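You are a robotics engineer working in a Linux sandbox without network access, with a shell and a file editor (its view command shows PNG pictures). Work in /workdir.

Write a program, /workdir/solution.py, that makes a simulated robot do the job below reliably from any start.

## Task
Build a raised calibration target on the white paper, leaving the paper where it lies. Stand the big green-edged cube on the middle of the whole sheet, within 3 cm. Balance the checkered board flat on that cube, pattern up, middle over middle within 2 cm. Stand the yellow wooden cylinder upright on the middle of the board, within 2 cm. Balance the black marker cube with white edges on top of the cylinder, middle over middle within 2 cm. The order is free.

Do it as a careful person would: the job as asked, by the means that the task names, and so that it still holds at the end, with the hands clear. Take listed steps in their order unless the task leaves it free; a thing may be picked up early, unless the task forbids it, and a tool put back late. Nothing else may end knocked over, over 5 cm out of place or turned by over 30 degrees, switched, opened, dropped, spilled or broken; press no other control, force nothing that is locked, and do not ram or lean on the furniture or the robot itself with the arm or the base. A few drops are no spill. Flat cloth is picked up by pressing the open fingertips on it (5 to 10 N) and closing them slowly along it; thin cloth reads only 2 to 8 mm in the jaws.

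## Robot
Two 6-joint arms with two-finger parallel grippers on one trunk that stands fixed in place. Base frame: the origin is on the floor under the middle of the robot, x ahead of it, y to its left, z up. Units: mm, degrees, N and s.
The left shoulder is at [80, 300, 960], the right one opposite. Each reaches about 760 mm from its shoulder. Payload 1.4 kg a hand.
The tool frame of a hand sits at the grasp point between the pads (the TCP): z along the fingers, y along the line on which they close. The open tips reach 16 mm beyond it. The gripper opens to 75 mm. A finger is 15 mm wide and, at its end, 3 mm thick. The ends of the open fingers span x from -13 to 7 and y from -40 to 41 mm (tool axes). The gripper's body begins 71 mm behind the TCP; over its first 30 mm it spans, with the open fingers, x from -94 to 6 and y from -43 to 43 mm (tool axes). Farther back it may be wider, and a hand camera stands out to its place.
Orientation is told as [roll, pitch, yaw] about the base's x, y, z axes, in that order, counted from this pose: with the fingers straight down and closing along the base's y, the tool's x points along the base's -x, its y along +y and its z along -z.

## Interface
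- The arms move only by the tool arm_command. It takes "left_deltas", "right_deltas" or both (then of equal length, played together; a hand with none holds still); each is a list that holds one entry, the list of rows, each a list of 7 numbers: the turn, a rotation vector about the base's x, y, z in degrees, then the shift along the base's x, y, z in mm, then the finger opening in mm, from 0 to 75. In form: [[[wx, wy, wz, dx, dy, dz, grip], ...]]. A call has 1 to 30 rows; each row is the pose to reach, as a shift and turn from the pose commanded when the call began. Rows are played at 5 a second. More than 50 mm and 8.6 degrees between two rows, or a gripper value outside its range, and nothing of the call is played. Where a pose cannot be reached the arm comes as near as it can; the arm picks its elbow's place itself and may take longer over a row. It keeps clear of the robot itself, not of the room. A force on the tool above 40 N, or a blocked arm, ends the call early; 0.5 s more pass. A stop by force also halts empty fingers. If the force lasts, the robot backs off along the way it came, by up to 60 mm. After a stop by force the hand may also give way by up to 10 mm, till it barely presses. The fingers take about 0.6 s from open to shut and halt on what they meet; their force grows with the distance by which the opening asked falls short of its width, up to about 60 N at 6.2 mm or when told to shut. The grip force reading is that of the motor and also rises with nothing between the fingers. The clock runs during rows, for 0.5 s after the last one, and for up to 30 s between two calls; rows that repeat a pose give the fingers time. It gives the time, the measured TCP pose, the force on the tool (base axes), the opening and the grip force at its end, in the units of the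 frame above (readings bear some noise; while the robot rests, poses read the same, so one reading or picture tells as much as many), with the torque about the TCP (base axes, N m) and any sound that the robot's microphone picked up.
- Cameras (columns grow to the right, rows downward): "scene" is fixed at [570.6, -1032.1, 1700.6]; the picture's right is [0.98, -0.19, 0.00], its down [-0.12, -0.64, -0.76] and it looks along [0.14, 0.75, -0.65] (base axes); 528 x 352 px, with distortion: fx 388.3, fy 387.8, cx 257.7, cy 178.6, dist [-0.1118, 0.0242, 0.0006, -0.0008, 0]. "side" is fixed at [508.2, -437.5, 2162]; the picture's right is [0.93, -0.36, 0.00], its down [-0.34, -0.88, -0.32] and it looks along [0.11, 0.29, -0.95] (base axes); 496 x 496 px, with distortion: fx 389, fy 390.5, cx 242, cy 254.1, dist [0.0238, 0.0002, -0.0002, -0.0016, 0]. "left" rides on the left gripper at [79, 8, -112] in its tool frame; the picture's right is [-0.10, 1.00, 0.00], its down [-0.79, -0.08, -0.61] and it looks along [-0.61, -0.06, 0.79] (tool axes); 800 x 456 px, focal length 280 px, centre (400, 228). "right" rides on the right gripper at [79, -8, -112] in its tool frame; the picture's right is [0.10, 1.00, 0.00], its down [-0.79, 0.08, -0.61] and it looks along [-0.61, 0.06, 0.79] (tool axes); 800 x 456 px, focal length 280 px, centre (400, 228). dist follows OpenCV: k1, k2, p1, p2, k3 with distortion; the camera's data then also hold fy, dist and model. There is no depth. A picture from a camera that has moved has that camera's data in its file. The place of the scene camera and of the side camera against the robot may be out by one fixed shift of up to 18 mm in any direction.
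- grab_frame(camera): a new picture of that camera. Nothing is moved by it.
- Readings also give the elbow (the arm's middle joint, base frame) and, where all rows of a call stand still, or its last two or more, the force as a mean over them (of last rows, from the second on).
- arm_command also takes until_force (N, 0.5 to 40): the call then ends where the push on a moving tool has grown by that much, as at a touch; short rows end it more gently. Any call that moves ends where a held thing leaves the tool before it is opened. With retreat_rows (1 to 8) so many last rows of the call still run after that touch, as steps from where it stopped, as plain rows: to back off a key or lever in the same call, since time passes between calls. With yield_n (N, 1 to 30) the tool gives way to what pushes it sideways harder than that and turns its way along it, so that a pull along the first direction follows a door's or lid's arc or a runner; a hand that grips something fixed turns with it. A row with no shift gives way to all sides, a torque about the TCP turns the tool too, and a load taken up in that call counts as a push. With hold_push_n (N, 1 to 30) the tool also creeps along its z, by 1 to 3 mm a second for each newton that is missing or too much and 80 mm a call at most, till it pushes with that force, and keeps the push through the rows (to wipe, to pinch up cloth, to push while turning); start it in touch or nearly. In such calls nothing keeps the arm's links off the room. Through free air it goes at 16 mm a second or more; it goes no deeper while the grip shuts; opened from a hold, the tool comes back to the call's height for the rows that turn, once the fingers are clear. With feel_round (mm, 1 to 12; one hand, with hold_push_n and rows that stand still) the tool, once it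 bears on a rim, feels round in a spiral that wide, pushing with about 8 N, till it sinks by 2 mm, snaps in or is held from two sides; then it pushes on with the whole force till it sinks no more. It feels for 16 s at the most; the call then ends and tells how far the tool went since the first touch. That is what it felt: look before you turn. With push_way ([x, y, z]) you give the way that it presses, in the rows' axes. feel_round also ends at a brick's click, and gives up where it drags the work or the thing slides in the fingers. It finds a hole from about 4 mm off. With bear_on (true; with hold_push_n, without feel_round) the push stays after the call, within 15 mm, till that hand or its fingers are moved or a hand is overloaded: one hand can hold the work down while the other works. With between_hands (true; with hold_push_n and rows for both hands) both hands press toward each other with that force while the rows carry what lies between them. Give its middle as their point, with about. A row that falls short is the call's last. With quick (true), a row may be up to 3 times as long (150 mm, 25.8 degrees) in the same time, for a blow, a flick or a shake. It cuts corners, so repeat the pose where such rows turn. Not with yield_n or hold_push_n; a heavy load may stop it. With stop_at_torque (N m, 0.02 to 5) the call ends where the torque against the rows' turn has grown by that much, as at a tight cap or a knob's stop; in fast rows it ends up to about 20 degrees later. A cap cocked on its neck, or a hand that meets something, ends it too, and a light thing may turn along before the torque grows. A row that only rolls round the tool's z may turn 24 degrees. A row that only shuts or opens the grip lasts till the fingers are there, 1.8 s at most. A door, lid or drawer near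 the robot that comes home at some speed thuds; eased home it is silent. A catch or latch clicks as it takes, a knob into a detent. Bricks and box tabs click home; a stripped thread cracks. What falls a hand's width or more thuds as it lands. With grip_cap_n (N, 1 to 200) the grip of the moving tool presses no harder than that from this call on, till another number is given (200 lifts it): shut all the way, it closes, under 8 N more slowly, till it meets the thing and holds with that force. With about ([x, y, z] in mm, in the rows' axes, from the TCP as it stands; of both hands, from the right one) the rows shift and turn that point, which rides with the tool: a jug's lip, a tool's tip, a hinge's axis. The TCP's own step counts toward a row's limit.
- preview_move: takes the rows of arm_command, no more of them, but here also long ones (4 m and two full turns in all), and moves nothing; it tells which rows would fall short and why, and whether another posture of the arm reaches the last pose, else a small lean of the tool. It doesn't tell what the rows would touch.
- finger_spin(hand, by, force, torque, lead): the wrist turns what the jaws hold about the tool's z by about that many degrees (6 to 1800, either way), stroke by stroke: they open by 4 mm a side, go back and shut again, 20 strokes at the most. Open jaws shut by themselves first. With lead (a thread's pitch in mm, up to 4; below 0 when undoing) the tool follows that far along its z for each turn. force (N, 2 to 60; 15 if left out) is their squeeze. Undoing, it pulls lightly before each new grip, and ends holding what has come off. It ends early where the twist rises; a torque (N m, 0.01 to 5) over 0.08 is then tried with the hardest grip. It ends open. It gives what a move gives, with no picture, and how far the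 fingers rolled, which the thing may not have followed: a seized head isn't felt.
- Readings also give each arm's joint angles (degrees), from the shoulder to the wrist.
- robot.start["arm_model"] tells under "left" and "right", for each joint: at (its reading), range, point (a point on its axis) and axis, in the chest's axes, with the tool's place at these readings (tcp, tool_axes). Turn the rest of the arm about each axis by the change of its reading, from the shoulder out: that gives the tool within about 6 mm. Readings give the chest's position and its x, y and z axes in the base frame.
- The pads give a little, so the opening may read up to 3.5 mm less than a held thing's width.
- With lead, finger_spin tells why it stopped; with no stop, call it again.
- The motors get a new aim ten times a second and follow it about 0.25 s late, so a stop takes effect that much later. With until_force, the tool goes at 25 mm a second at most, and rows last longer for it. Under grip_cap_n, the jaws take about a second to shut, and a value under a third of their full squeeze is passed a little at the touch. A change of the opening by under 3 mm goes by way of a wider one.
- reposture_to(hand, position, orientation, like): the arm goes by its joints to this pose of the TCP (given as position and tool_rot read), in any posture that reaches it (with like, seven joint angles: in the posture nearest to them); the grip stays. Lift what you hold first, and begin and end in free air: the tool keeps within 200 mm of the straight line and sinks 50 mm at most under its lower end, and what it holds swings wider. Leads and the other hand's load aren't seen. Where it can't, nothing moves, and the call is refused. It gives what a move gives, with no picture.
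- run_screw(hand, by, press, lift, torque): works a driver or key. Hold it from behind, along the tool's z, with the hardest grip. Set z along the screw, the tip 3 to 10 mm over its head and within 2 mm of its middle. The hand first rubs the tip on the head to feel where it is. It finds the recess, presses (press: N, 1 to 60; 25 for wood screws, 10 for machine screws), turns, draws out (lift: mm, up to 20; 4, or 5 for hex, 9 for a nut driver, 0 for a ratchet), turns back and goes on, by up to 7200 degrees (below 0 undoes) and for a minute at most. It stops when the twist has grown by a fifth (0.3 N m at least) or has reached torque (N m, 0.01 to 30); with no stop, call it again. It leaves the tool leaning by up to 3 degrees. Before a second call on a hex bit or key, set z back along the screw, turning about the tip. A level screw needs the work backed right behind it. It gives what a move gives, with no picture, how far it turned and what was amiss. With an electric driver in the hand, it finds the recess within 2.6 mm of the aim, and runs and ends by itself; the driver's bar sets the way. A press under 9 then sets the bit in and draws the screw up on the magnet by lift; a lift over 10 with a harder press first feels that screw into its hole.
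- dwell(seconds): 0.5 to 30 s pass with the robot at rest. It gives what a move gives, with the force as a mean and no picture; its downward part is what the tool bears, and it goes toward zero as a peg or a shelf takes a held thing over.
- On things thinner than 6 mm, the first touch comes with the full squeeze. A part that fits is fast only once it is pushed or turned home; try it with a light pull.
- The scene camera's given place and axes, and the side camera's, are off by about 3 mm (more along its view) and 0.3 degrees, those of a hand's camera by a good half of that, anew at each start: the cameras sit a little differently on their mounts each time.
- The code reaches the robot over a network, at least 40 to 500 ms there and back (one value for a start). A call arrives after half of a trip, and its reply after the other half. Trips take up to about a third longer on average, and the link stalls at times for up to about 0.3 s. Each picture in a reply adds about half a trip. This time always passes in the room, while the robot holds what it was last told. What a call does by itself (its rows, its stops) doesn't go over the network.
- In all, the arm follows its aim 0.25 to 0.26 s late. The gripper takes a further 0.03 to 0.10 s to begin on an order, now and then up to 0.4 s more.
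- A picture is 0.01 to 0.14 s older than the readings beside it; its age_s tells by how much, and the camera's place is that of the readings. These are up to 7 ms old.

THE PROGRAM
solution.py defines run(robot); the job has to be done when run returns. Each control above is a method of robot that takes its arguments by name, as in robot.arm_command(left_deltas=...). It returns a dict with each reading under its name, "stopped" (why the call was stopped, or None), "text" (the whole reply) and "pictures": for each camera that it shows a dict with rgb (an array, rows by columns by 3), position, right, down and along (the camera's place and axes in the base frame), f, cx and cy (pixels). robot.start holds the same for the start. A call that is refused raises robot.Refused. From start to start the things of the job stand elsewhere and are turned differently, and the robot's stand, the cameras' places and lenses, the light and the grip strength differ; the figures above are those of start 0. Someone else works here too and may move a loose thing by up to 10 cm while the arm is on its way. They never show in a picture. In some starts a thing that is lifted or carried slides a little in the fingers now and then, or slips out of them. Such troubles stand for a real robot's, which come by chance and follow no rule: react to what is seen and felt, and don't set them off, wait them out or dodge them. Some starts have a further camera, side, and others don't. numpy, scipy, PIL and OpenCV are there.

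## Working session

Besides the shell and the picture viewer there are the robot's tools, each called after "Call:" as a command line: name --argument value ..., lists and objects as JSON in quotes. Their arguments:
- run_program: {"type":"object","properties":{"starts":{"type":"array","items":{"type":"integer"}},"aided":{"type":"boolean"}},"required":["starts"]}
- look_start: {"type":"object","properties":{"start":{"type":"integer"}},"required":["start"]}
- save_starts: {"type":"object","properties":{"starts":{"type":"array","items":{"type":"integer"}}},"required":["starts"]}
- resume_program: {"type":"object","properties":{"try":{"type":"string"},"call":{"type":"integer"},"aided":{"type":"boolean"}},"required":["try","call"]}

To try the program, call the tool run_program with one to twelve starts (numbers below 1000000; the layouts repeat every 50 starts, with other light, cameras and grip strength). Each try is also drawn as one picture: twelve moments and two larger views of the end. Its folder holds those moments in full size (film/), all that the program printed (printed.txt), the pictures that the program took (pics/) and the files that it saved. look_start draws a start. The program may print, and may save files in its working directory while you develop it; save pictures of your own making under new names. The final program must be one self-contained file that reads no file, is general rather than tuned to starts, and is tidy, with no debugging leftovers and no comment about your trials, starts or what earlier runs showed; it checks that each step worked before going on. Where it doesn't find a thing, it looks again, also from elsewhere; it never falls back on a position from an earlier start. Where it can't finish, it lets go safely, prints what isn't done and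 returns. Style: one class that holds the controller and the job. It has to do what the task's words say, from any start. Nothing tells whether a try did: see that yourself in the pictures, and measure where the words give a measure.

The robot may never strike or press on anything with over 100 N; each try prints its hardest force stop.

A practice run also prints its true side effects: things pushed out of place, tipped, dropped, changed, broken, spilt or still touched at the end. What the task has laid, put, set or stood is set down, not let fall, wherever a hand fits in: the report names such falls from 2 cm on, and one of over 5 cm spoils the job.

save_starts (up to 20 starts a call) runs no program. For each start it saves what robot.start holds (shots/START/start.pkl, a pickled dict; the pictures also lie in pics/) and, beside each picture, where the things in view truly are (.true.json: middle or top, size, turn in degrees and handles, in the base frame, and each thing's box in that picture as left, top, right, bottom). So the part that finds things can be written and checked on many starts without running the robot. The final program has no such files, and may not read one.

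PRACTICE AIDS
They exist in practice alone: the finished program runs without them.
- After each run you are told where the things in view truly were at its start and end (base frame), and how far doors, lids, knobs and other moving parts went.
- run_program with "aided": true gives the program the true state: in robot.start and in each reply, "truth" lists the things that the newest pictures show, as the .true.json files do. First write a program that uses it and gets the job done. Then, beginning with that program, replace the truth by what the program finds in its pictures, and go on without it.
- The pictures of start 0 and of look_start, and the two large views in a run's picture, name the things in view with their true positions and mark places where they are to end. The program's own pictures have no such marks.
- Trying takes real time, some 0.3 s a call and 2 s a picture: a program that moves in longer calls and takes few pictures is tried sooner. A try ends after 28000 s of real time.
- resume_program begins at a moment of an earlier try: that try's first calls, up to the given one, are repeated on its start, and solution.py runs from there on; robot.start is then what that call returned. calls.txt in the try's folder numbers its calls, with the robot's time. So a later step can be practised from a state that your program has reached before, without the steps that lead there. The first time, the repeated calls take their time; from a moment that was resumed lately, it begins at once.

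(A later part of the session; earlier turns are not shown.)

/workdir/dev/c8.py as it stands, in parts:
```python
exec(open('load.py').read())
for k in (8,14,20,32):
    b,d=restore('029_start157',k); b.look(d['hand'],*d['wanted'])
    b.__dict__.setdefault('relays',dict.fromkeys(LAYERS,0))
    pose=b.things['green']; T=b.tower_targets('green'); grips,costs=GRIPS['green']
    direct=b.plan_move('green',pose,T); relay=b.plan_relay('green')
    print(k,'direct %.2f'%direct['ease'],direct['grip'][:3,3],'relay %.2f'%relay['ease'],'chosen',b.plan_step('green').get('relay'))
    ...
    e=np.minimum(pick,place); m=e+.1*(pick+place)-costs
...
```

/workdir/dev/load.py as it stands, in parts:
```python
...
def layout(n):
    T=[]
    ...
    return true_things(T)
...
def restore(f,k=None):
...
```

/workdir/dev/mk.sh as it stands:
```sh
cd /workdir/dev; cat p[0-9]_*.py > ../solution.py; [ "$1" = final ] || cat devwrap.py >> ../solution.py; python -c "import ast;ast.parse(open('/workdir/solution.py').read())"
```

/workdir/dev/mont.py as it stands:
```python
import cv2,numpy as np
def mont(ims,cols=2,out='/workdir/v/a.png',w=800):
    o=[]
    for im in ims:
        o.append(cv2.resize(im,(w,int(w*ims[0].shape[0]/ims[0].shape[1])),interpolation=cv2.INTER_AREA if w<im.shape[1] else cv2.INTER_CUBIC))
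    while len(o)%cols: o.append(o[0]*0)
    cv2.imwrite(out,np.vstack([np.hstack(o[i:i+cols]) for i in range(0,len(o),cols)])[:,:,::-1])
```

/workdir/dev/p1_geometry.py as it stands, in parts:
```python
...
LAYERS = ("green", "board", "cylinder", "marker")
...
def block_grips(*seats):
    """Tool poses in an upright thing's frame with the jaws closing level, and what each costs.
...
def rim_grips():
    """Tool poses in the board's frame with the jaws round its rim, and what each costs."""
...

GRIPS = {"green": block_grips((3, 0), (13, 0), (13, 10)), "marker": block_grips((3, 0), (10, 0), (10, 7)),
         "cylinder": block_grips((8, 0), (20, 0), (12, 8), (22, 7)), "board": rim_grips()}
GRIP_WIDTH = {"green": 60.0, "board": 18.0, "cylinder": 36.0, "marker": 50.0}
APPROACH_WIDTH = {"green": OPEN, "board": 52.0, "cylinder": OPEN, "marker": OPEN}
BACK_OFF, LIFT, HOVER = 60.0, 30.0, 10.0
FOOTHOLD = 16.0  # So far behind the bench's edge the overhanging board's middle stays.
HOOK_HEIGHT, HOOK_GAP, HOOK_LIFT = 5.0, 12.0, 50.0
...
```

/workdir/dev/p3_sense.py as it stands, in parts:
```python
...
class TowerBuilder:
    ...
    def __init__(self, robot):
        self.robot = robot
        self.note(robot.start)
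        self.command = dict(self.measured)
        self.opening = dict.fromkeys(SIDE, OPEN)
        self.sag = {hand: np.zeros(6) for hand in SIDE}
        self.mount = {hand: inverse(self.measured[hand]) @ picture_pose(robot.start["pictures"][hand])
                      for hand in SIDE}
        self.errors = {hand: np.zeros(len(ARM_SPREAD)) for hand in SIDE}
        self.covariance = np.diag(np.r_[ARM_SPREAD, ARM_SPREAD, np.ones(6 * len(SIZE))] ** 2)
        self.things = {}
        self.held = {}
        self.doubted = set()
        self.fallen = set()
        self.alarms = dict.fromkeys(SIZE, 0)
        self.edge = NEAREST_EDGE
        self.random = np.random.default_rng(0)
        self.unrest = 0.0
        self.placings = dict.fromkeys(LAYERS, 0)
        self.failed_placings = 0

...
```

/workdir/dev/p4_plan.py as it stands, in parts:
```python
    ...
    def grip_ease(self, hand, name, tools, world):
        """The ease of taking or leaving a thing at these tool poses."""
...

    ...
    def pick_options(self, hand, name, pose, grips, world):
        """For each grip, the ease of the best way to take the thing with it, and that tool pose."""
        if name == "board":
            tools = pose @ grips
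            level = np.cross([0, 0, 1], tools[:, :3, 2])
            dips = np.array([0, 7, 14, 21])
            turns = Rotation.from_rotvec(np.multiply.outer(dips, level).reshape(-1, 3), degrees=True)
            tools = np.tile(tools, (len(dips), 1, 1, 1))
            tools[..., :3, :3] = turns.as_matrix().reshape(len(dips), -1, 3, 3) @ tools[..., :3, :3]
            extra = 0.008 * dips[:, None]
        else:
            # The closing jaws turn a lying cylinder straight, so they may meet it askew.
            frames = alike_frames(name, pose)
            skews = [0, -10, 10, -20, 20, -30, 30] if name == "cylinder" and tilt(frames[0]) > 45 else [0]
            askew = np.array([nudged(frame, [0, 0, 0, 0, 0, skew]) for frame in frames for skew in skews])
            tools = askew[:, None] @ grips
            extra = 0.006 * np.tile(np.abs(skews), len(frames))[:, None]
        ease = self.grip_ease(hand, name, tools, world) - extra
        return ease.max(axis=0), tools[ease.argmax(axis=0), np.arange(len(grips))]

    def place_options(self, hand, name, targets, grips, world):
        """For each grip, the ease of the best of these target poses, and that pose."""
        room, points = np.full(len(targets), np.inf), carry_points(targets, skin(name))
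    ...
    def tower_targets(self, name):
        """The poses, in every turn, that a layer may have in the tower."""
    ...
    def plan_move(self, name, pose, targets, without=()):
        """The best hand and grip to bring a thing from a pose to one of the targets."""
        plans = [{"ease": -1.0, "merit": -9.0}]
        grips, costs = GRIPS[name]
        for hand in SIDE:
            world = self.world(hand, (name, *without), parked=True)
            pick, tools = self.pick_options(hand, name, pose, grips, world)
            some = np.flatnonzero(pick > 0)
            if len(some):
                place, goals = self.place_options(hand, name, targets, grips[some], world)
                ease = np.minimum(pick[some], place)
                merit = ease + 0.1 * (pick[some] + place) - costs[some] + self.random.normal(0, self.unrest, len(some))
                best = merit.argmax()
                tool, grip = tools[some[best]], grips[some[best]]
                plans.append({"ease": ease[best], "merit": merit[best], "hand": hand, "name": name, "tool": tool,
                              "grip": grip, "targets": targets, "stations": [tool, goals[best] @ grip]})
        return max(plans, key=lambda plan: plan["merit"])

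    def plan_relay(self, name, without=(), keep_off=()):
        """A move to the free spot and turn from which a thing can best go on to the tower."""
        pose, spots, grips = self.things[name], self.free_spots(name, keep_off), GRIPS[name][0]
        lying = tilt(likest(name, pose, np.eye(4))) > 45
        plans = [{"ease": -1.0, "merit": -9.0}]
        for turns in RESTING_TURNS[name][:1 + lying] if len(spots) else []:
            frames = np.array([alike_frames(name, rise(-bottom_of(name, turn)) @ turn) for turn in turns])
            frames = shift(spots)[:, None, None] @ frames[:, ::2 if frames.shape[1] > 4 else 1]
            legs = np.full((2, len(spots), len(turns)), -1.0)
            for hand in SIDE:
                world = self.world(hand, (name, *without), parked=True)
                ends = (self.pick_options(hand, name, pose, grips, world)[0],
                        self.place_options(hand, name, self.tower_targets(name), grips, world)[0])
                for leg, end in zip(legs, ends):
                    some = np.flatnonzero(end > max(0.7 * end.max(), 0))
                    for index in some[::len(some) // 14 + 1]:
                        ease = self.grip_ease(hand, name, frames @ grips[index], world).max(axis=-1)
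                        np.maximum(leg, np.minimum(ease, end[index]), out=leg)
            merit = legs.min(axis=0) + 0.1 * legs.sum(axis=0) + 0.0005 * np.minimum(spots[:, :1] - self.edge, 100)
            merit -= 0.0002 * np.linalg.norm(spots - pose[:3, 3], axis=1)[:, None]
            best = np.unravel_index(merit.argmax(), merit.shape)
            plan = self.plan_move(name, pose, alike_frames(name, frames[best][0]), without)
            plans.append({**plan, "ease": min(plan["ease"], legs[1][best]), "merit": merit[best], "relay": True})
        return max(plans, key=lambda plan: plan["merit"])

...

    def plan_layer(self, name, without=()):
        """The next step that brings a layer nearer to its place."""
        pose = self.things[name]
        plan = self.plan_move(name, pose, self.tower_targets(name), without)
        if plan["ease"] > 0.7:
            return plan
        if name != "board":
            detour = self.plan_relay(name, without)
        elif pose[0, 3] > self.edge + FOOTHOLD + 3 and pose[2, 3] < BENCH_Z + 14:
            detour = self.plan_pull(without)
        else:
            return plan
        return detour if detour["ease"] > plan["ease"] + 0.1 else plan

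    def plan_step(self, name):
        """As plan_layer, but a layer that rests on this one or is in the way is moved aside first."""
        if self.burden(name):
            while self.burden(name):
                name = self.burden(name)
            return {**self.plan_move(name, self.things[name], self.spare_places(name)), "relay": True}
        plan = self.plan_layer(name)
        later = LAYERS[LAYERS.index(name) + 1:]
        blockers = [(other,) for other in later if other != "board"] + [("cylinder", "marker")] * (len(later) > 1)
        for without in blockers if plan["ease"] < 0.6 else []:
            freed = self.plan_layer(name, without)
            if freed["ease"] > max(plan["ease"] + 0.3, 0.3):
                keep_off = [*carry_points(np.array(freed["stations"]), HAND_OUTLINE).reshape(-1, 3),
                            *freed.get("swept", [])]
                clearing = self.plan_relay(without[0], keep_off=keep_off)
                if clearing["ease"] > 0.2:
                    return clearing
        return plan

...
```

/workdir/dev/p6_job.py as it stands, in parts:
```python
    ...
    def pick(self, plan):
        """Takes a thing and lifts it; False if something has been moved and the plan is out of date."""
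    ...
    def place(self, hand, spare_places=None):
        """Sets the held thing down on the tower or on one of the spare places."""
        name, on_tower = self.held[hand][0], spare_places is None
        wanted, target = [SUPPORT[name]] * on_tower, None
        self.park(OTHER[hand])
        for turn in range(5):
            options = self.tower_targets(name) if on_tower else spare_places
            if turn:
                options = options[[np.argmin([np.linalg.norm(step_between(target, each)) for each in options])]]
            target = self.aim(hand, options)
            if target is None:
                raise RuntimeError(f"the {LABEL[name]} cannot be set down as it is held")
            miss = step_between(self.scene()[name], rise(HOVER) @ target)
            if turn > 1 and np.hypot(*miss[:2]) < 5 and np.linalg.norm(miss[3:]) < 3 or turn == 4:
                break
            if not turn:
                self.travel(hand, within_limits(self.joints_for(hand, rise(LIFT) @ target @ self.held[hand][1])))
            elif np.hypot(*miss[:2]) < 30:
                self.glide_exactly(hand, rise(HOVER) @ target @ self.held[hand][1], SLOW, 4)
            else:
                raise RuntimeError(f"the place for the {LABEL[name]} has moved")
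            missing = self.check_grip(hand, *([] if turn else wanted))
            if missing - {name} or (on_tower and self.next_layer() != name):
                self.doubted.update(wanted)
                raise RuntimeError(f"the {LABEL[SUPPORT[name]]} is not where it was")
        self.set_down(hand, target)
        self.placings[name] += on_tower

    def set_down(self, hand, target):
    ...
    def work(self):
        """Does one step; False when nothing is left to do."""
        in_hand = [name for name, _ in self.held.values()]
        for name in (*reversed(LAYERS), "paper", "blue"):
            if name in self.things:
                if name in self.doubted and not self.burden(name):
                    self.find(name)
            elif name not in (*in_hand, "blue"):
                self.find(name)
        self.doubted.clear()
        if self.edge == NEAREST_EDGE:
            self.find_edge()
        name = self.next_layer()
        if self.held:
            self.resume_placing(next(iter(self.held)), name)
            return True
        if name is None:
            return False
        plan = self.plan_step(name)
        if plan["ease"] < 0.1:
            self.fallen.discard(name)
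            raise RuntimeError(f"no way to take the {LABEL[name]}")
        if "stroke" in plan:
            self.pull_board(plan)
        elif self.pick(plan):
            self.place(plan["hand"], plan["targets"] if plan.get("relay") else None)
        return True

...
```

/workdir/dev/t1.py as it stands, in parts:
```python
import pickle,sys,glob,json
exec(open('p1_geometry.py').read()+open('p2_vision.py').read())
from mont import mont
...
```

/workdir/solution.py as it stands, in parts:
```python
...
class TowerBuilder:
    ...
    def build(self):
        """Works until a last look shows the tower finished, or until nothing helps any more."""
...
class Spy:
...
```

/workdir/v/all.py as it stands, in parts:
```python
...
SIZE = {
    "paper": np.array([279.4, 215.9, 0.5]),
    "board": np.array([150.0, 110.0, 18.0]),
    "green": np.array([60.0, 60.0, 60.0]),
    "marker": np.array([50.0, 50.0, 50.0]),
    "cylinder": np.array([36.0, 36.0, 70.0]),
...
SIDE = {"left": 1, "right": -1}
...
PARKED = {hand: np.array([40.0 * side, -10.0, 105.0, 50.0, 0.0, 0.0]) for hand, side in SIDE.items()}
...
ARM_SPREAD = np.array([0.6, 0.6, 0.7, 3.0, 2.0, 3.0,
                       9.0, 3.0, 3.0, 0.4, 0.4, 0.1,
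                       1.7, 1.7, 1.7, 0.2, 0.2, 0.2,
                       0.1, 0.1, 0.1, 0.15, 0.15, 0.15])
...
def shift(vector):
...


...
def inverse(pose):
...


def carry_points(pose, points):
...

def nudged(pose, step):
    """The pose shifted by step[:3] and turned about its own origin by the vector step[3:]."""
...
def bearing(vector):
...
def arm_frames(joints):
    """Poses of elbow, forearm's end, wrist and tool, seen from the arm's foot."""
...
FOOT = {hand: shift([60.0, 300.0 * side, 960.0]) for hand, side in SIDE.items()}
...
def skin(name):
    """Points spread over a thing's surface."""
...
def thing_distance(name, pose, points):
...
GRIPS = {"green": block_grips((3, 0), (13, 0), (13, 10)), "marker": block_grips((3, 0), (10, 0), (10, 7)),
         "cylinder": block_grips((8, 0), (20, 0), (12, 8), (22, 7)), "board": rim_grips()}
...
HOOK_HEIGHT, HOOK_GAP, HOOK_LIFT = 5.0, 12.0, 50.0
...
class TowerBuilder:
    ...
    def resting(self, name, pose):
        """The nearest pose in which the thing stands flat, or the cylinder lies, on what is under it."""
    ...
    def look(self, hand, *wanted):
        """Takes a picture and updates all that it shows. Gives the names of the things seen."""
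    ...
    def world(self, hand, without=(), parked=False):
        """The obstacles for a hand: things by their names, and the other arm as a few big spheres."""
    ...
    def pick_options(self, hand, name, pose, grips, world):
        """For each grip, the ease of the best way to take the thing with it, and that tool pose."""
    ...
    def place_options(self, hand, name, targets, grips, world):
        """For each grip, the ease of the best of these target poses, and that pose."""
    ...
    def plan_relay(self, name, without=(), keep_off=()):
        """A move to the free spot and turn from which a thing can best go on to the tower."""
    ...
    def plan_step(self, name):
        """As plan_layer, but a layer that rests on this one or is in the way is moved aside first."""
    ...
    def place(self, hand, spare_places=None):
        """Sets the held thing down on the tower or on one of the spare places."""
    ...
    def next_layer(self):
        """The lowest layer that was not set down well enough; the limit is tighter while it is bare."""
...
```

```bash
cd /workdir/dev; mkdir -p old4; cp p*.py old4/; python - <<'E'
s=open('p4_plan.py').read()
def rep(old,new):
    global s
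    assert s.count(old)==1,old
    s=s.replace(old,new)
rep('''                merit = ease + 0.1 * (pick[some] + place) - costs[some] + self.random.normal(0, self.unrest, len(some))
''','''                merit = ease + 0.1 * (pick[some] + place) - costs[some] - (ease < LEAST_EASE)
                merit += self.random.normal(0, self.unrest, len(some))
''')
rep('''            plans.append({**plan, "ease": min(plan["ease"], legs[1][best]), "merit": merit[best], "relay": True})
''','''            onward = self.plan_move(name, frames[best][0], self.tower_targets(name), without)
            plans.append({**plan, "ease": min(plan["ease"], onward["ease"]), "merit": merit[best], "relay": True})
''')
rep('''    def plan_layer(self, name, without=()):
''','''    def ease_to_beat(self, plan, name):
        """What a detour has to promise against a plan; if the plan will do, more with each relay of the thing."""
        return plan["ease"] + 0.1 + 0.3 * self.relays[name] * (plan["ease"] >= LEAST_EASE)

    def plan_layer(self, name, without=()):
''')
rep('''        return detour if detour["ease"] > plan["ease"] + 0.1 else plan
''','''        return detour if detour["ease"] > self.ease_to_beat(plan, name) else plan
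''')
rep('''            if freed["ease"] > max(plan["ease"] + 0.3, 0.3):
''','''            if freed["ease"] > max(self.ease_to_beat(plan, without[0]) + 0.2, 0.3):
''')
open('p4_plan.py','w').write(s)
s=open('p3_sense.py').read()
rep('''        self.placings = dict.fromkeys(LAYERS, 0)
''','''        self.relays = dict.fromkeys(LAYERS, 0)
        self.placings = dict.fromkeys(LAYERS, 0)
''')
open('p3_sense.py','w').write(s)
s=open('p6_job.py').read()
rep('''        self.placings[name] += on_tower
''','''        (self.placings if on_tower else self.relays)[name] += 1
''')
rep('''        if plan["ease"] < 0.1:
''','''        if plan["ease"] < LEAST_EASE:
''')
open('p6_job.py','w').write(s)
s=open('p1_geometry.py').read()
rep('''BACK_OFF, LIFT, HOVER = 60.0, 30.0, 10.0
''','''LEAST_EASE = 0.1  # A plan that comes nearer to an obstacle or a joint's end is not carried out.
BACK_OFF, LIFT, HOVER = 60.0, 30.0, 10.0
''')
open('p1_geometry.py','w').write(s)
E
python c8.py | grep direct; cat b1.py; ls ../shots | tr '\n' ' '
```

```text
8 direct 0.59 [ 0.  0. 13.] relay 0.59 chosen True
14 direct 0.57 [ 0.  0. 13.] relay 0.57 chosen True
20 direct 0.57 [ 0.  0. 13.] relay 0.57 chosen True
32 direct 0.57 [ 0.  0. 13.] relay 0.57 chosen True
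# replay of stored looks with the present vision code
exec(open('load.py').read())
from multiprocessing import Pool
cv2.setNumThreads(1)
def one(f):
    b,d=restore(f); before=b.scene(); held={n:h for h,(n,g) in b.held.items()}; g0=dict(b.held); tv=b.take_view; V={}
    def take(h): V['v']=tv(h); return V['v']
    b.take_view=take; t=time.time(); seen=b.look(d['hand'],*d['wanted']); t=time.time()-t; v=V['v']; sc=b.scene(); T=d['truth']
    err={n:sc[n][:3,3]-T[n]['centre'] for n in seen if n in T}
    o=[]
    for n in sc:
        part=part_in_sight(v,n,sc[n]); dist=distance(sc[n],v['pose'])
        if n not in seen and not (n=="board" and held.get(n)==d["hand"]) and (n in held or n in d['wanted'] or part>0.7 and dist<350 and n in LAYERS): o.append('MISS %s%s(%.1f,%d)'%(n,'*'*(n in held),part,dist))
    return f,d['hand'],err,held,o,t,{n:(tilt(likest(n,sc[n],np.eye(4))),T[n].get('tilt',0),distance(sc[n],v['pose'])) for n in err}
if __name__=='__main__':
    fs=sorted(f for r in sys.argv[1:] for f in glob.glob(f'/workdir/runs/{r}/look*.pkl'))
    with Pool(2) as p: res=p.map(one,fs)
    gauge={}; stats={}
    for f,h,err,held,o,t,tl in res:
        run=f.split('/')[-2]; k=int(f[-6:-4]) if f[-7]=='k' else int(f[-7:-4]); ref=[e for n,e in err.items() if n in ('board','green','paper','marker') and n not in held]
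        if ref: gauge[run]=np.mean(ref,0)*[1,1,0]
        if k<8: continue
        for n,e in err.items():
            e=e-gauge[run]; stats.setdefault(n+'*'*(n in held),[]).append(np.r_[e,abs(tl[n][0]-tl[n][1])])
            if n!='blue' and (np.linalg.norm(e)>4.5 or abs(tl[n][0]-tl[n][1])>3): o.append('OFF %s%s %s t%d/%d d%d'%(n,'*'*(n in held),e,*tl[n]))
        if o: print(run,k,h[0],' '.join(o))
    for n,e in sorted(stats.items()): e=np.array(e); print(n,len(e),'mean',e.mean(0),'sd',e.std(0))
    print('time',np.percentile([r[5] for r in res],[50,90,100]))
0 1 10 11 12 13 14 15 16 17 18 19 2 20 21 22 23 24 25 26 27 28 29 3 4 5 6 7 8 9 
```

```bash
cd /workdir/dev; cat > c9.py <<'E'
# plans the whole job offline on perturbed layouts, to find loops and dead ends
exec(open('load.py').read())
from multiprocessing import Pool
cv2.setNumThreads(1)
def one(a):
    n,seed=a; rng=np.random.default_rng(seed*100+n)
    b,d=restore('029_start157',8); b.relays=dict.fromkeys(LAYERS,0)
    for h in SIDE: b.measured[h]=FOOT[h]@arm_frames(PARKED[h])[-1]; b.errors[h]=rng.normal(0,1,24)*ARM_SPREAD*.7
    T=layout(n)
    if len(T)<6 and set(SIZE)-set(T)-{'blue'}: return n,seed,'missing %s'%(set(SIZE)-set(T)),0,0
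    b.edge={580:329,630:379,730:479}[int(round(T['paper'][0,3]/10)*10)]; b.things=T
    if seed:   # someone moves one thing
        for _ in range(50):
            m=rng.choice(LAYERS); a=rng.uniform(0,360); p=nudged(T[m],np.r_[rng.uniform(50,100)*np.array([np.cos(a),np.sin(a)]),0,0,0,rng.normal(0,15)])
            pts=carry_points(p,skin(m))
            if pts[:,0].min()>b.edge+5 and all(thing_distance(o,q,pts).min()>(25 if o!='paper' else 1) for o,q in T.items() if o!=m): T[m]=p; break
    out=[]; t=time.time(); worst=9
    for k in range(16):
        name=b.next_layer()
        if name is None: break
        p=b.plan_step(name); worst=min(worst,p['ease'])
        if p['ease']<LEAST_EASE: out.append('STUCK:'+name); break
        m=p['name']; noise=np.r_[rng.normal(0,2,2),0,0,0,rng.normal(0,3)]
        if 'stroke' in p:
            s,e=p['stroke']; b.things[m]=b.resting(m,e@inverse(s@shift([HOOK_GAP,0,0]))@b.things[m]); kind='pull'; noise[0]=-abs(noise[0])/2
        else:
            goal=p['stations'][1]@inverse(p['grip']); b.things[m]=goal; kind='relay' if p.get('relay') else ''
            (b.relays if kind else b.placings)[m]+=1
        b.things[m]=nudged(b.things[m],noise); out.append('%s%s%s%.2f'%(m[:3],'-'+kind if kind else '',p['hand'][0].upper(),p['ease']))
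    return n,seed,' '.join(out),time.time()-t,worst
if __name__=='__main__':
    with Pool(2) as p:
        for r in p.imap(one,[(n,s) for s in map(int,sys.argv[1:]) for n in range(30)]): print('%2d %d %s  (%.0fs)'%r[:4],flush=True)
E
OMP_NUM_THREADS=1 OPENBLAS_NUM_THREADS=1 timeout 570 python c9.py 0
```

```text
 0 0 greL1.06 boa-pullR1.04 boaL0.95 cylR1.04 marL1.05  (1s)
 1 0 greL1.05 boa-pullR1.04 boaL0.99 cylR1.07 marR1.05  (1s)
 2 0 greL1.06 boa-pullR1.04 boaL0.94 cylR1.04 marL1.05  (1s)
 3 0 greL1.06 boa-pullR1.04 boaL0.94 cylR1.04 marL1.06  (1s)
 4 0 greL1.06 boa-pullR1.04 boaL0.99 cylR1.04 mar-relayL1.06 marL1.06  (4s)
 5 0 greL1.06 boa-pullR1.04 boaL0.88 cylR0.76 marR1.05  (1s)
 6 0 greL1.04 boa-pullR1.04 boaL0.99 cylR1.07 marL1.03  (1s)
 7 0 greL0.79 boa-pullR1.04 boaL1.00 STUCK:cylinder  (3s)
 8 0 greL1.06 boa-pullR1.04 boaR0.93 cylR1.04 marR1.05  (1s)
 9 0 greL1.06 boa-pullR1.04 boaL0.97 cylR1.04 marL1.05  (1s)
10 0 greL1.06 boa-pullR1.04 boaL0.88 cylR1.04 marR1.05  (1s)
11 0 greL1.06 boa-pullR1.04 boaL0.95 cylR1.04 marL1.05  (1s)
12 0 greL1.06 boa-pullR1.04 boaL0.99 cylR1.04 marL1.05  (1s)
13 0 greL1.06 boa-pullR1.04 boaL0.99 cylR1.10 marR1.05  (1s)
14 0 greL1.06 boa-pullR1.04 boaL0.95 cylR1.04 marL1.05  (1s)
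15 0 greL1.06 boa-pullR1.04 boaL0.94 cylR1.04 marL1.06  (1s)
16 0 gre-relayL1.06 greR1.06 boa-pullR1.04 boaL0.94 cylR1.07 marR1.05  (2s)
17 0 greR0.99 boa-pullR1.04 boaL0.99 cylR1.07 marR1.05  (1s)
18 0 greL1.05 boa-pullR1.04 boaR0.94 cylR1.07 marR1.06  (1s)
19 0 gre-relayL0.69 greR0.69 boa-pullR1.04 boaL0.99 cylR0.76 marR1.07  (2s)
20 0 greL1.06 boa-pullR1.04 boaL0.93 cylR0.76 marL1.05  (1s)
21 0 missing {'paper'}  (0s)
22 0 greL1.06 boa-pullR1.04 boaL0.94 cyl-relayR1.09 cylL1.10 marL1.05  (6s)
23 0 greL1.06 boa-pullR1.04 boaR0.93 cylR1.04 marL1.05  (1s)
24 0 greL1.05 boa-pullR1.04 boaR0.94 cylR1.07 marR1.04  (1s)
25 0 greL1.06 boa-pullR1.04 boaL0.95 cylL1.05 marL1.05  (1s)
26 0 greL1.06 boa-pullR1.04 boaL0.88 cylR1.10 marR1.05  (1s)
27 0 greL1.06 boa-pullR1.04 boaL0.95 cylL1.01 marL1.05  (1s)
28 0 greL1.06 boa-pullR1.04 boaR0.94 cylR1.04 marL1.05  (1s)
29 0 greL1.06 boa-pullR0.93 boaL0.95 cylR1.04 marL1.05  (1s)
```

```bash
cd /workdir/dev; sed -i 's/    return n,seed,. ..join(out),time.time()-t,worst/    global B; B=b\n&/' c9.py; cat > c10.py <<'E'
import sys; args=sys.argv[1:]
src=open('c9.py').read().split("if __name__")[0]; exec(src)
print(one((int(args[0]),int(args[1])))); b=B; name=args[2]
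print({n:(p[:2,3].round(),round(bearing(p[:3,0]))) for n,p in b.things.items()}); print(b.errors)
grips,costs=GRIPS[name]
for h in SIDE:
    for wo in ((),('board',),tuple(SIZE)):
        w=b.world(h,(name,*wo),parked=True); pick=b.pick_options(h,name,b.things[name],grips,w)[0]; place=b.place_options(h,name,b.tower_targets(name),grips,w)[0]
        print(h,wo,'pick %.2f place %.2f both %.2f'%(pick.max(),place.max(),np.minimum(pick,place).max()))
p=b.plan_relay(name); print(p['ease'],p['merit'],p.get('hand'))
E
python c10.py 7 0 cylinder
```

```text
(7, 0, 'greL0.79 boa-pullR1.04 boaL1.00 STUCK:cylinder', 3.302727460861206, np.float64(-0.03130674135081022))
{'green': (array([712., 128.]), -38), 'board': (array([712., 130.]), 0), 'cylinder': (array([737., -51.]), -26), 'marker': (array([566., 170.]), -40), 'blue': (array([ 775., -250.]), -90), 'paper': (array([730., 120.]), -92)}
{'left': array([ 0. ,  0.1, -0.1, -1.9, -0.6, -2.1,  0.4,  2.8, -1. , -0.2,  0.1,  0. ,  0.1, -1.1, -0. ,  0.1, -0.2, -0.1, -0.1, -0.1, -0.1, -0. , -0.1,  0. ]), 'right': array([ 0.1, -0.1, -1.2, -1.1, -0.1,  0.2, -9.6, -1. , -2.1, -0.2,  0.3, -0.1, -0. ,  1.1, -0.7, -0. ,  0. ,  0. , -0.1,  0. ,  0.1, -0.2,  0.1,  0. ])}
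left () pick -0.00 place 1.11 both -0.00
left ('board',) pick -0.00 place 1.12 both -0.00
left ('paper', 'board', 'green', 'marker', 'cylinder', 'blue') pick -0.00 place 1.15 both -0.00
right () pick 0.05 place -0.03 both -0.03
right ('board',) pick 0.05 place -0.03 both -0.03
right ('paper', 'board', 'green', 'marker', 'cylinder', 'blue') pick 0.05 place -0.03 both -0.03
0.0535190327802692 0.17980382616079185 right
```

```bash
cd /workdir/dev; cat > c11.py <<'E'
exec(open('load.py').read())
rows=[]
for n in range(30):
    T=layout(n)
    if 'paper' in T: rows.append((n,T['paper'][:2,3].round(),{m[:3]:int(min(np.linalg.norm(T[m][:2,3]-f[:2,3]) for f in FOOT.values())) for m in ('paper',)+LAYERS}))
for r in sorted(rows,key=lambda r:-r[2]['cyl'])[:8]: print(r)
import collections; print(collections.Counter(tuple(r[1].tolist()) for r in rows))
# reach of the planner with the calibration really found in recent runs
states=[restore(os.path.basename(r),8) for r in sorted(glob.glob('/workdir/runs/02[06]_*')) if os.path.exists(r+'/look08.pkl')]
for b,d in states[:24]:
    b.look(d['hand'],*d['wanted']); T=d['truth']; g=np.mean([b.things[n][:3,3]-T[n]['centre'] for n in T if n in b.things],0)
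    for h in SIDE: b.measured[h]=FOOT[h]@arm_frames(PARKED[h])[-1]
    out='gauge %s'%g[:2]; b.edge=470; b.things={}
    for y in (120,70,20,-30,-80):
        b.things={'paper':shift(np.array([730,y,860.25])+g*[1,1,0])}
        out+=' y%d %.2f'%(y,max(b.place_options(h,'green',b.tower_targets('green'),GRIPS['green'][0],b.world(h,parked=True))[0].max() for h in SIDE))
    b.things={}
    for x in (737,747,757): out+=' cyl%d %.2f'%(x,b.pick_options('right','cylinder',shift(np.array([x,-51,895])+g*[1,1,0]),GRIPS['cylinder'][0],b.world('right',parked=True))[0].max())
    print(out)
E
python c11.py
```

```text
(7, array([730., 120.]), {'pap': 693, 'gre': 498, 'boa': 525, 'cyl': 721, 'mar': 522})
(5, array([580., -30.]), {'pap': 585, 'gre': 453, 'boa': 350, 'cyl': 701, 'mar': 390})
(19, array([730., -80.]), {'pap': 705, 'gre': 474, 'boa': 508, 'cyl': 691, 'mar': 514})
(10, array([580., -30.]), {'pap': 585, 'gre': 373, 'boa': 439, 'cyl': 686, 'mar': 419})
(8, array([630.,  20.]), {'pap': 635, 'gre': 486, 'boa': 428, 'cyl': 670, 'mar': 478})
(15, array([630.,  20.]), {'pap': 635, 'gre': 434, 'boa': 441, 'cyl': 634, 'mar': 460})
(12, array([630.,  20.]), {'pap': 635, 'gre': 397, 'boa': 387, 'cyl': 626, 'mar': 512})
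(18, array([630., -80.]), {'pap': 610, 'gre': 445, 'boa': 478, 'cyl': 618, 'mar': 501})
Counter({(630.0, 20.0): 13, (580.0, -30.0): 4, (630.0, -30.0): 3, (630.0, -80.0): 3, (630.0, 70.0): 3, (730.0, 120.0): 1, (730.0, -80.0): 1, (630.0, 120.0): 1})
gauge [-2.3  1.6] y120 1.06 y70 1.05 y20 0.53 y-30 0.53 y-80 1.05 cyl737 0.57 cyl747 0.04 cyl757 -0.00
gauge [-5.7 -3.2] y120 1.06 y70 1.06 y20 0.53 y-30 0.53 y-80 1.05 cyl737 0.67 cyl747 0.20 cyl757 -0.01
gauge [-10.6   5.5] y120 1.06 y70 1.06 y20 0.53 y-30 0.81 y-80 1.06 cyl737 0.67 cyl747 0.66 cyl757 0.14
gauge [-9.9 -2.9] y120 1.06 y70 1.02 y20 0.53 y-30 1.05 y-80 1.06 cyl737 0.76 cyl747 0.67 cyl757 0.47
gauge [ 7.3 -1.4] y120 1.05 y70 0.53 y20 0.21 y-30 0.53 y-80 1.04 cyl737 0.51 cyl747 -0.00 cyl757 -0.00
gauge [-10.9   3. ] y120 1.06 y70 1.06 y20 0.58 y-30 0.83 y-80 1.06 cyl737 0.67 cyl747 0.66 cyl757 0.12
gauge [10.   0.6] y120 0.86 y70 0.53 y20 -0.01 y-30 0.53 y-80 1.04 cyl737 0.47 cyl747 -0.02 cyl757 -0.01
gauge [ 3.6 -0.4] y120 1.06 y70 1.05 y20 0.53 y-30 0.47 y-80 0.60 cyl737 -0.01 cyl747 -0.01 cyl757 -0.00
gauge [-8.9 -3.5] y120 1.06 y70 1.05 y20 0.53 y-30 0.92 y-80 1.06 cyl737 0.70 cyl747 0.67 cyl757 0.21
gauge [-3.1  7.9] y120 1.06 y70 1.06 y20 0.53 y-30 0.53 y-80 0.89 cyl737 0.27 cyl747 -0.01 cyl757 -0.02
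gauge [-0.6  1. ] y120 1.06 y70 1.05 y20 0.53 y-30 0.53 y-80 0.76 cyl737 0.14 cyl747 -0.03 cyl757 -0.02
gauge [-10.3  -2.4] y120 1.05 y70 0.75 y20 0.53 y-30 1.05 y-80 1.06 cyl737 1.02 cyl747 0.70 cyl757 0.67
gauge [-9.9 -3.1] y120 1.06 y70 1.05 y20 0.53 y-30 1.03 y-80 1.06 cyl737 0.76 cyl747 0.67 cyl757 0.32
gauge [-0.2  1.4] y120 1.06 y70 1.05 y20 0.53 y-30 0.53 y-80 0.69 cyl737 0.07 cyl747 -0.00 cyl757 -0.01
gauge [-9.6 -1.5] y120 1.05 y70 0.76 y20 0.53 y-30 1.05 y-80 1.06 cyl737 0.92 cyl747 0.67 cyl757 0.64
gauge [-3.1  5.7] y120 1.06 y70 1.06 y20 0.53 y-30 0.53 y-80 1.04 cyl737 0.52 cyl747 -0.00 cyl757 -0.01
gauge [-0.4  4.5] y120 1.06 y70 1.04 y20 0.53 y-30 0.53 y-80 1.04 cyl737 0.53 cyl747 0.00 cyl757 -0.00
gauge [-4.2  1.9] y120 1.06 y70 1.03 y20 0.53 y-30 0.83 y-80 1.06 cyl737 0.67 cyl747 0.67 cyl757 0.14
gauge [-8.3 -0.8] y120 1.06 y70 1.05 y20 0.53 y-30 0.61 y-80 1.06 cyl737 0.67 cyl747 0.42 cyl757 -0.04
gauge [13.3  5.9] y120 1.06 y70 0.81 y20 0.53 y-30 -0.00 y-80 0.53 cyl737 -0.00 cyl747 -0.02 cyl757 -0.00
gauge [-10.2   2.9] y120 1.06 y70 1.06 y20 0.57 y-30 0.55 y-80 1.06 cyl737 0.67 cyl747 0.39 cyl757 -0.01
gauge [0.9 2.9] y120 1.06 y70 1.05 y20 0.53 y-30 0.53 y-80 0.75 cyl737 0.11 cyl747 -0.01 cyl757 -0.00
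gauge [ 8.  -1.8] y120 0.78 y70 0.53 y20 -0.00 y-30 0.59 y-80 1.06 cyl737 0.67 cyl747 0.40 cyl757 -0.01
```

```bash
cd /workdir/dev; python - <<'E'
s=open('p1_geometry.py').read()
old=s[s.index('GRIPS = {"green"'):s.index('GRIP_WIDTH =')]
new='''GRIPS = {"green": block_grips((3, 0), (13, 0), (13, 10), (15, 20)), "marker": block_grips((3, 0), (10, 0), (10, 7)),
         "cylinder": block_grips((8, 0), (20, 0), (12, 8), (22, 7), (30, 9)), "board": rim_grips()}
'''
open('p1_geometry.py','w').write(s.replace(old,new))
E
python c11.py | tail -23; python c10.py 7 0 cylinder | head -1
```

```text
gauge [-2.3  1.6] y120 1.08 y70 1.06 y20 1.04 y-30 1.04 y-80 1.06 cyl737 0.57 cyl747 0.52 cyl757 0.20
gauge [-5.7 -3.2] y120 1.08 y70 1.07 y20 1.04 y-30 1.04 y-80 1.07 cyl737 0.70 cyl747 0.52 cyl757 0.36
gauge [-10.6   5.5] y120 1.08 y70 1.07 y20 1.04 y-30 1.05 y-80 1.08 cyl737 1.04 cyl747 0.66 cyl757 0.52
gauge [-9.9 -2.9] y120 1.07 y70 1.05 y20 1.04 y-30 1.06 y-80 1.08 cyl737 1.06 cyl747 0.98 cyl757 0.52
gauge [ 7.3 -1.4] y120 1.06 y70 1.04 y20 0.63 y-30 1.04 y-80 1.06 cyl737 0.52 cyl747 0.52 cyl757 0.14
gauge [-10.9   3. ] y120 1.08 y70 1.07 y20 1.04 y-30 1.05 y-80 1.08 cyl737 1.04 cyl747 0.66 cyl757 0.52
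gauge [10.   0.6] y120 1.05 y70 1.04 y20 0.31 y-30 1.04 y-80 1.06 cyl737 0.52 cyl747 0.52 cyl757 0.10
gauge [ 3.6 -0.4] y120 1.08 y70 1.06 y20 1.04 y-30 0.89 y-80 1.04 cyl737 0.52 cyl747 0.13 cyl757 -0.00
gauge [-8.9 -3.5] y120 1.08 y70 1.06 y20 1.04 y-30 1.05 y-80 1.08 cyl737 1.05 cyl747 0.72 cyl757 0.52
gauge [-3.1  7.9] y120 1.08 y70 1.07 y20 1.04 y-30 1.04 y-80 1.05 cyl737 0.52 cyl747 0.43 cyl757 -0.02
gauge [-0.6  1. ] y120 1.08 y70 1.07 y20 1.04 y-30 1.03 y-80 1.04 cyl737 0.52 cyl747 0.29 cyl757 -0.02
gauge [-10.3  -2.4] y120 1.06 y70 1.04 y20 1.04 y-30 1.07 y-80 1.08 cyl737 1.06 cyl747 1.05 cyl757 0.72
gauge [-9.9 -3.1] y120 1.08 y70 1.06 y20 1.04 y-30 1.05 y-80 1.08 cyl737 1.05 cyl747 0.83 cyl757 0.52
gauge [-0.2  1.4] y120 1.08 y70 1.07 y20 1.04 y-30 0.96 y-80 1.04 cyl737 0.52 cyl747 0.23 cyl757 -0.01
gauge [-9.6 -1.5] y120 1.06 y70 1.04 y20 1.03 y-30 1.06 y-80 1.08 cyl737 1.06 cyl747 1.04 cyl757 0.64
gauge [-3.1  5.7] y120 1.08 y70 1.07 y20 1.04 y-30 1.04 y-80 1.06 cyl737 0.52 cyl747 0.52 cyl757 0.15
gauge [-0.4  4.5] y120 1.08 y70 1.05 y20 1.04 y-30 1.04 y-80 1.06 cyl737 0.53 cyl747 0.52 cyl757 0.15
gauge [-4.2  1.9] y120 1.08 y70 1.05 y20 1.04 y-30 1.05 y-80 1.08 cyl737 1.04 cyl747 0.67 cyl757 0.52
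gauge [-8.3 -0.8] y120 1.08 y70 1.07 y20 1.04 y-30 1.04 y-80 1.07 cyl737 0.93 cyl747 0.52 cyl757 0.52
gauge [13.3  5.9] y120 1.08 y70 1.05 y20 1.04 y-30 0.28 y-80 1.04 cyl737 0.07 cyl747 -0.02 cyl757 -0.00
gauge [-10.2   2.9] y120 1.08 y70 1.07 y20 1.04 y-30 1.04 y-80 1.07 cyl737 0.88 cyl747 0.52 cyl757 0.52
gauge [0.9 2.9] y120 1.08 y70 1.06 y20 1.04 y-30 1.01 y-80 1.04 cyl737 0.52 cyl747 0.27 cyl757 -0.00
gauge [ 8.  -1.8] y120 1.04 y70 1.04 y20 0.37 y-30 1.04 y-80 1.07 cyl737 0.91 cyl747 0.52 cyl757 0.52
(7, 0, 'greL1.04 boa-pullR1.04 boaL1.00 cyl-relayR0.52 cylL1.08 mar-relayL1.06 marL1.06', 5.219609975814819, np.float64(0.5220269937376149))
```

```bash
cd /workdir/dev; python - <<'E'
s=open('p4_plan.py').read()
def rep(old,new):
    global s
    assert s.count(old)==1,old
    s=s.replace(old,new)
rep('''            extra = 0.008 * dips[:, None]
''','''            extra, firmness = 0.008 * dips[:, None], np.inf
''')
rep('''            extra = 0.006 * np.tile(np.abs(skews), len(frames))[:, None]
        ease = self.grip_ease(hand, name, tools, world) - extra
        return ease.max(axis=0), tools[ease.argmax(axis=0), np.arange(len(grips))]
''','''            extra = 0.006 * np.tile(np.abs(skews), len(frames))[:, None]
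            # A shallow grip reaches farther but holds less well, so it never counts as easy.
            firmness = 0.2 - thing_distance(name, np.eye(4), grips[:, :3, 3]) / 16
        ease = self.grip_ease(hand, name, tools, world) - extra
        return np.minimum(ease.max(axis=0), firmness), tools[ease.argmax(axis=0), np.arange(len(grips))]
''')
open('p4_plan.py','w').write(s)
s=open('c9.py').read()
s=s.replace("out.append('%s%s%s%.2f'%(m[:3],'-'+kind if kind else '',p['hand'][0].upper(),p['ease']))","out.append('%s%s%s%.2f%s'%(m[:3],'-'+kind if kind else '',p['hand'][0].upper(),p['ease'],'(tip)' if m!='board' and thing_distance(m,np.eye(4),p['grip'][:3,3])>-9 else ''))")
s=s.replace("rng.normal(0,1,24)*ARM_SPREAD*.7","rng.normal(0,1,24)*ARM_SPREAD*.8")
open('c9.py','w').write(s)
E
OMP_NUM_THREADS=1 OPENBLAS_NUM_THREADS=1 timeout 575 python c9.py 0 1 2 3 4 5 6 7 > /tmp/c9.txt; wc -l /tmp/c9.txt; grep -E "STUCK|tip" /tmp/c9.txt; echo; awk 'NF>10' /tmp/c9.txt | grep -v -E "STUCK|tip"
```

```text
240 /tmp/c9.txt
 7 0 greL0.79 boa-pullR1.04 boaL1.00 cyl-relayR0.34(tip) cylL1.08 mar-relayL1.06 marL1.06  (4s)
19 1 gre-relayL0.53 greR0.53 boa-pullR1.04 boaL1.00 STUCK:cylinder  (6s)
 5 3 greL1.06 boa-pullR1.04 boaL0.87 cylR0.34(tip) marR1.05  (6s)
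19 3 gre-relayL0.59 greR0.59(tip) boa-pullR1.04 boaL0.99 STUCK:cylinder  (7s)
 5 4 greL1.06 boa-pullR1.04 boaL0.88 cylR0.18(tip) marR1.05  (5s)
 7 6 greL0.77 boa-pullR1.04 boaL1.03 STUCK:cylinder  (3s)
10 6 greL1.06 boa-pullR1.04 boaR0.87 cylR0.34(tip) marR1.05  (6s)
25 6 greL0.48(tip) boa-pullR1.04 boaL0.98 cylL1.04 marL1.05  (3s)
```

```bash
cd /workdir/dev; for a in "19 1" "19 3" "7 6"; do python c10.py $a cylinder | sed -n '2p' | grep -o "'cylinder': ([^)]*)"; done; python c10.py 25 6 green | sed -n 1,2p
```

```text
'cylinder': (array([ 826., -283.])
'cylinder': (array([ 833., -247.])
'cylinder': (array([830., -47.])
(25, 6, 'greL0.48(tip) boa-pullR1.04 boaL0.98 cylL1.04 marL1.05', 3.911642074584961, np.float64(0.47519097572741287))
{'green': (array([631.,  72.]), -73), 'board': (array([629.,  72.]), -86), 'cylinder': (array([630.,  71.]), -23), 'marker': (array([629.,  68.]), -19), 'blue': (array([ 687., -300.]), -90), 'paper': (array([630.,  70.]), -92)}
```

```bash
cd /workdir/dev; cat > tiptest.py <<'E'
class Tip(Dev):
    used=set()
    def plan_step(s,name):
        seat={'green':(15,20),'cylinder':(30,9)}.get(name)
        if not seat or name in s.used: return super().plan_step(name)
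        keep=GRIPS[name]; GRIPS[name]=block_grips(seat)
        try: return super().plan_step(name)
        finally: GRIPS[name]=keep
    def pick(s,plan):
        ok=super().pick(plan)
        if ok: s.used.add(plan['name'])
        return ok
def run(robot):
    Tip.used=set(); b=Tip(Spy(robot)); b.build()
E
sh mk.sh; cat tiptest.py >> ../solution.py
```

```text
(no output)
```

Call:
run_program --starts '[207,205,219,210,257,269]' --aided true

```text
start 207: the program ran to its end; ended at 480 s after 204 calls; force stops 0; side effects: none; picture: runs/030_start207/film.png
truly, at the start (base frame, mm): test cube middle [558.0, 283.0, 890.0], turned -120.0 degrees; workbench top top [864.0, 70.0, 860.0], turned -90.0 degrees; calibration board middle [583.0, -249.0, 869.0], turned -90.0 degrees; wooden cylinder middle [737.0, -51.0, 895.0], turned -26.0 degrees; marker cube middle [566.0, 170.0, 885.0], turned -40.0 degrees; test cube middle [775.0, -250.0, 880.0], turned -90.0 degrees; paper sheet middle [730.0, 120.0, 860.0], its own corners [[627.0, 263.0, 860.0], [617.0, -16.0, 861.0], [833.0, -23.0, 860.0], [843.0, 256.0, 861.0]], 100% lying open
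truly, at the end (base frame, mm): test cube middle [724.0, 121.0, 890.0], turned -83.0 degrees; workbench top top [864.0, 70.0, 860.0], turned -90.0 degrees; calibration board middle [721.0, 124.0, 929.0], turned 9.0 degrees; wooden cylinder middle [720.0, 122.0, 973.0], turned -58.0 degrees; marker cube middle [723.0, 121.0, 1033.0], turned -16.0 degrees
Setback: the right hand is held up.
offsets [6.1 4.3 2.6 0.7]

start 205: the program ran to its end; ended at 300 s after 132 calls; force stops 0; side effects: none; picture: runs/030_start205/film.png
truly, at the start (base frame, mm): test cube middle [500.0, 190.0, 890.0], turned 19.0 degrees; workbench top top [714.0, -80.0, 860.0], turned -90.0 degrees; calibration board middle [387.0, -173.0, 869.0], turned -90.0 degrees; wooden cylinder middle [757.0, -225.0, 895.0], turned 161.0 degrees; marker cube middle [398.0, 104.0, 885.0], turned 91.0 degrees; test cube middle [664.0, -425.0, 880.0], turned -90.0 degrees; paper sheet middle [580.0, -30.0, 860.0], its own corners [[477.0, 113.0, 860.0], [467.0, -166.0, 861.0], [683.0, -173.0, 860.0], [693.0, 106.0, 861.0]], 100% lying open
truly, at the end (base frame, mm): test cube middle [585.0, -33.0, 890.0], turned -23.0 degrees; workbench top top [714.0, -80.0, 860.0], turned -90.0 degrees; calibration board middle [585.0, -33.0, 929.0], turned 0.0 degrees; wooden cylinder middle [586.0, -32.0, 973.0], turned 176.0 degrees; marker cube middle [588.0, -31.0, 1033.0], turned 114.0 degrees; test cube middle [664.0, -425.0, 880.0], turned -90.0 degrees
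offsets [4.7 0.4 1.8 1.9]

start 219: the program ran to its end; ended at 385 s after 164 calls; force stops 0; side effects: none; picture: runs/030_start219/film.png
truly, at the start (base frame, mm): test cube middle [530.0, 237.0, 890.0], turned -105.0 degrees; workbench top top [864.0, -130.0, 860.0], turned -90.0 degrees; calibration board middle [556.0, -188.0, 869.0], turned -90.0 degrees; wooden cylinder middle [751.0, -283.0, 895.0], turned 127.0 degrees; marker cube middle [505.0, 42.0, 885.0], turned 110.0 degrees; paper sheet middle [730.0, -80.0, 860.0], its own corners [[627.0, 63.0, 860.0], [617.0, -216.0, 861.0], [833.0, -223.0, 860.0], [843.0, 56.0, 861.0]], 100% lying open; test cube middle [784.0, -450.0, 880.0], turned -90.0 degrees
truly, at the end (base frame, mm): test cube middle [718.0, -89.0, 890.0], turned -98.0 degrees; workbench top top [864.0, -130.0, 860.0], turned -90.0 degrees; calibration board middle [719.0, -90.0, 929.0], turned -81.0 degrees; wooden cylinder middle [718.0, -90.0, 973.0], turned 112.0 degrees; marker cube middle [723.0, -88.0, 1033.0], turned 105.0 degrees
offsets [13.3  1.5  1.   3.4]

start 210: the program ran to its end; ended at 414 s after 180 calls; force stops 0; side effects: none; picture: runs/030_start210/film.png
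truly, at the start (base frame, mm): test cube middle [429.0, 300.0, 890.0], turned 55.0 degrees; workbench top top [714.0, -80.0, 860.0], turned -90.0 degrees; calibration board middle [499.0, -292.0, 869.0], turned -90.0 degrees; wooden cylinder middle [739.0, -200.0, 895.0], turned 17.0 degrees; marker cube middle [405.0, -62.0, 885.0], turned 69.0 degrees; test cube middle [637.0, -400.0, 880.0], turned -90.0 degrees; paper sheet middle [580.0, -30.0, 860.0], its own corners [[477.0, 113.0, 860.0], [467.0, -166.0, 861.0], [683.0, -173.0, 860.0], [693.0, 106.0, 861.0]], 100% lying open
truly, at the end (base frame, mm): test cube middle [584.0, -11.0, 890.0], turned 89.0 degrees; workbench top top [714.0, -80.0, 860.0], turned -90.0 degrees; calibration board middle [587.0, -4.0, 929.0], turned -56.0 degrees; wooden cylinder middle [588.0, -3.0, 973.0], turned 72.0 degrees; marker cube middle [591.0, -3.0, 1033.0], turned 122.0 degrees; test cube middle [637.0, -400.0, 880.0], turned -90.0 degrees
Setback: the left hand is held up.
Setback: the right hand fell short.
offsets [21.6  7.8  2.5  2.3]

start 257: the program ran to its end; ended at 427 s after 194 calls; force stops 0; side effects: none; picture: runs/030_start257/film.png
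truly, at the start (base frame, mm): test cube middle [558.0, 283.0, 890.0], turned -120.0 degrees; workbench top top [864.0, 70.0, 860.0], turned -90.0 degrees; calibration board middle [583.0, -249.0, 869.0], turned -90.0 degrees; wooden cylinder middle [737.0, -51.0, 895.0], turned -26.0 degrees; marker cube middle [566.0, 170.0, 885.0], turned -40.0 degrees; paper sheet middle [730.0, 120.0, 860.0], its own corners [[627.0, 263.0, 860.0], [617.0, -16.0, 861.0], [833.0, -23.0, 860.0], [843.0, 256.0, 861.0]], 100% lying open; test cube middle [775.0, -250.0, 880.0], turned -90.0 degrees
truly, at the end (base frame, mm): test cube middle [725.0, 124.0, 890.0], turned -83.0 degrees; workbench top top [864.0, 70.0, 860.0], turned -90.0 degrees; calibration board middle [727.0, 124.0, 929.0], turned -31.0 degrees; wooden cylinder middle [729.0, 124.0, 973.0], turned -66.0 degrees; marker cube middle [731.0, 122.0, 1033.0], turned -16.0 degrees
offsets [6.4 1.6 4.1 1.3]

start 269: the program ran to its end; ended at 359 s after 161 calls; force stops 0; side effects: none; picture: runs/030_start269/film.png
truly, at the start (base frame, mm): test cube middle [530.0, 237.0, 890.0], turned -105.0 degrees; workbench top top [864.0, -130.0, 860.0], turned -90.0 degrees; calibration board middle [556.0, -188.0, 869.0], turned -90.0 degrees; wooden cylinder middle [751.0, -283.0, 895.0], turned 127.0 degrees; marker cube middle [505.0, 42.0, 885.0], turned 110.0 degrees; paper sheet middle [730.0, -80.0, 860.0], its own corners [[627.0, 63.0, 860.0], [617.0, -216.0, 861.0], [833.0, -223.0, 860.0], [843.0, 56.0, 861.0]], 100% lying open; test cube middle [784.0, -450.0, 880.0], turned -90.0 degrees
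truly, at the end (base frame, mm): test cube middle [718.0, -87.0, 890.0], turned -98.0 degrees; workbench top top [864.0, -130.0, 860.0], turned -90.0 degrees; calibration board middle [718.0, -85.0, 929.0], turned -56.0 degrees; wooden cylinder middle [718.0, -85.0, 973.0], turned 113.0 degrees; marker cube middle [720.0, -85.0, 1033.0], turned 105.0 degrees
offsets [14.3  1.5  1.1  1. ]
```

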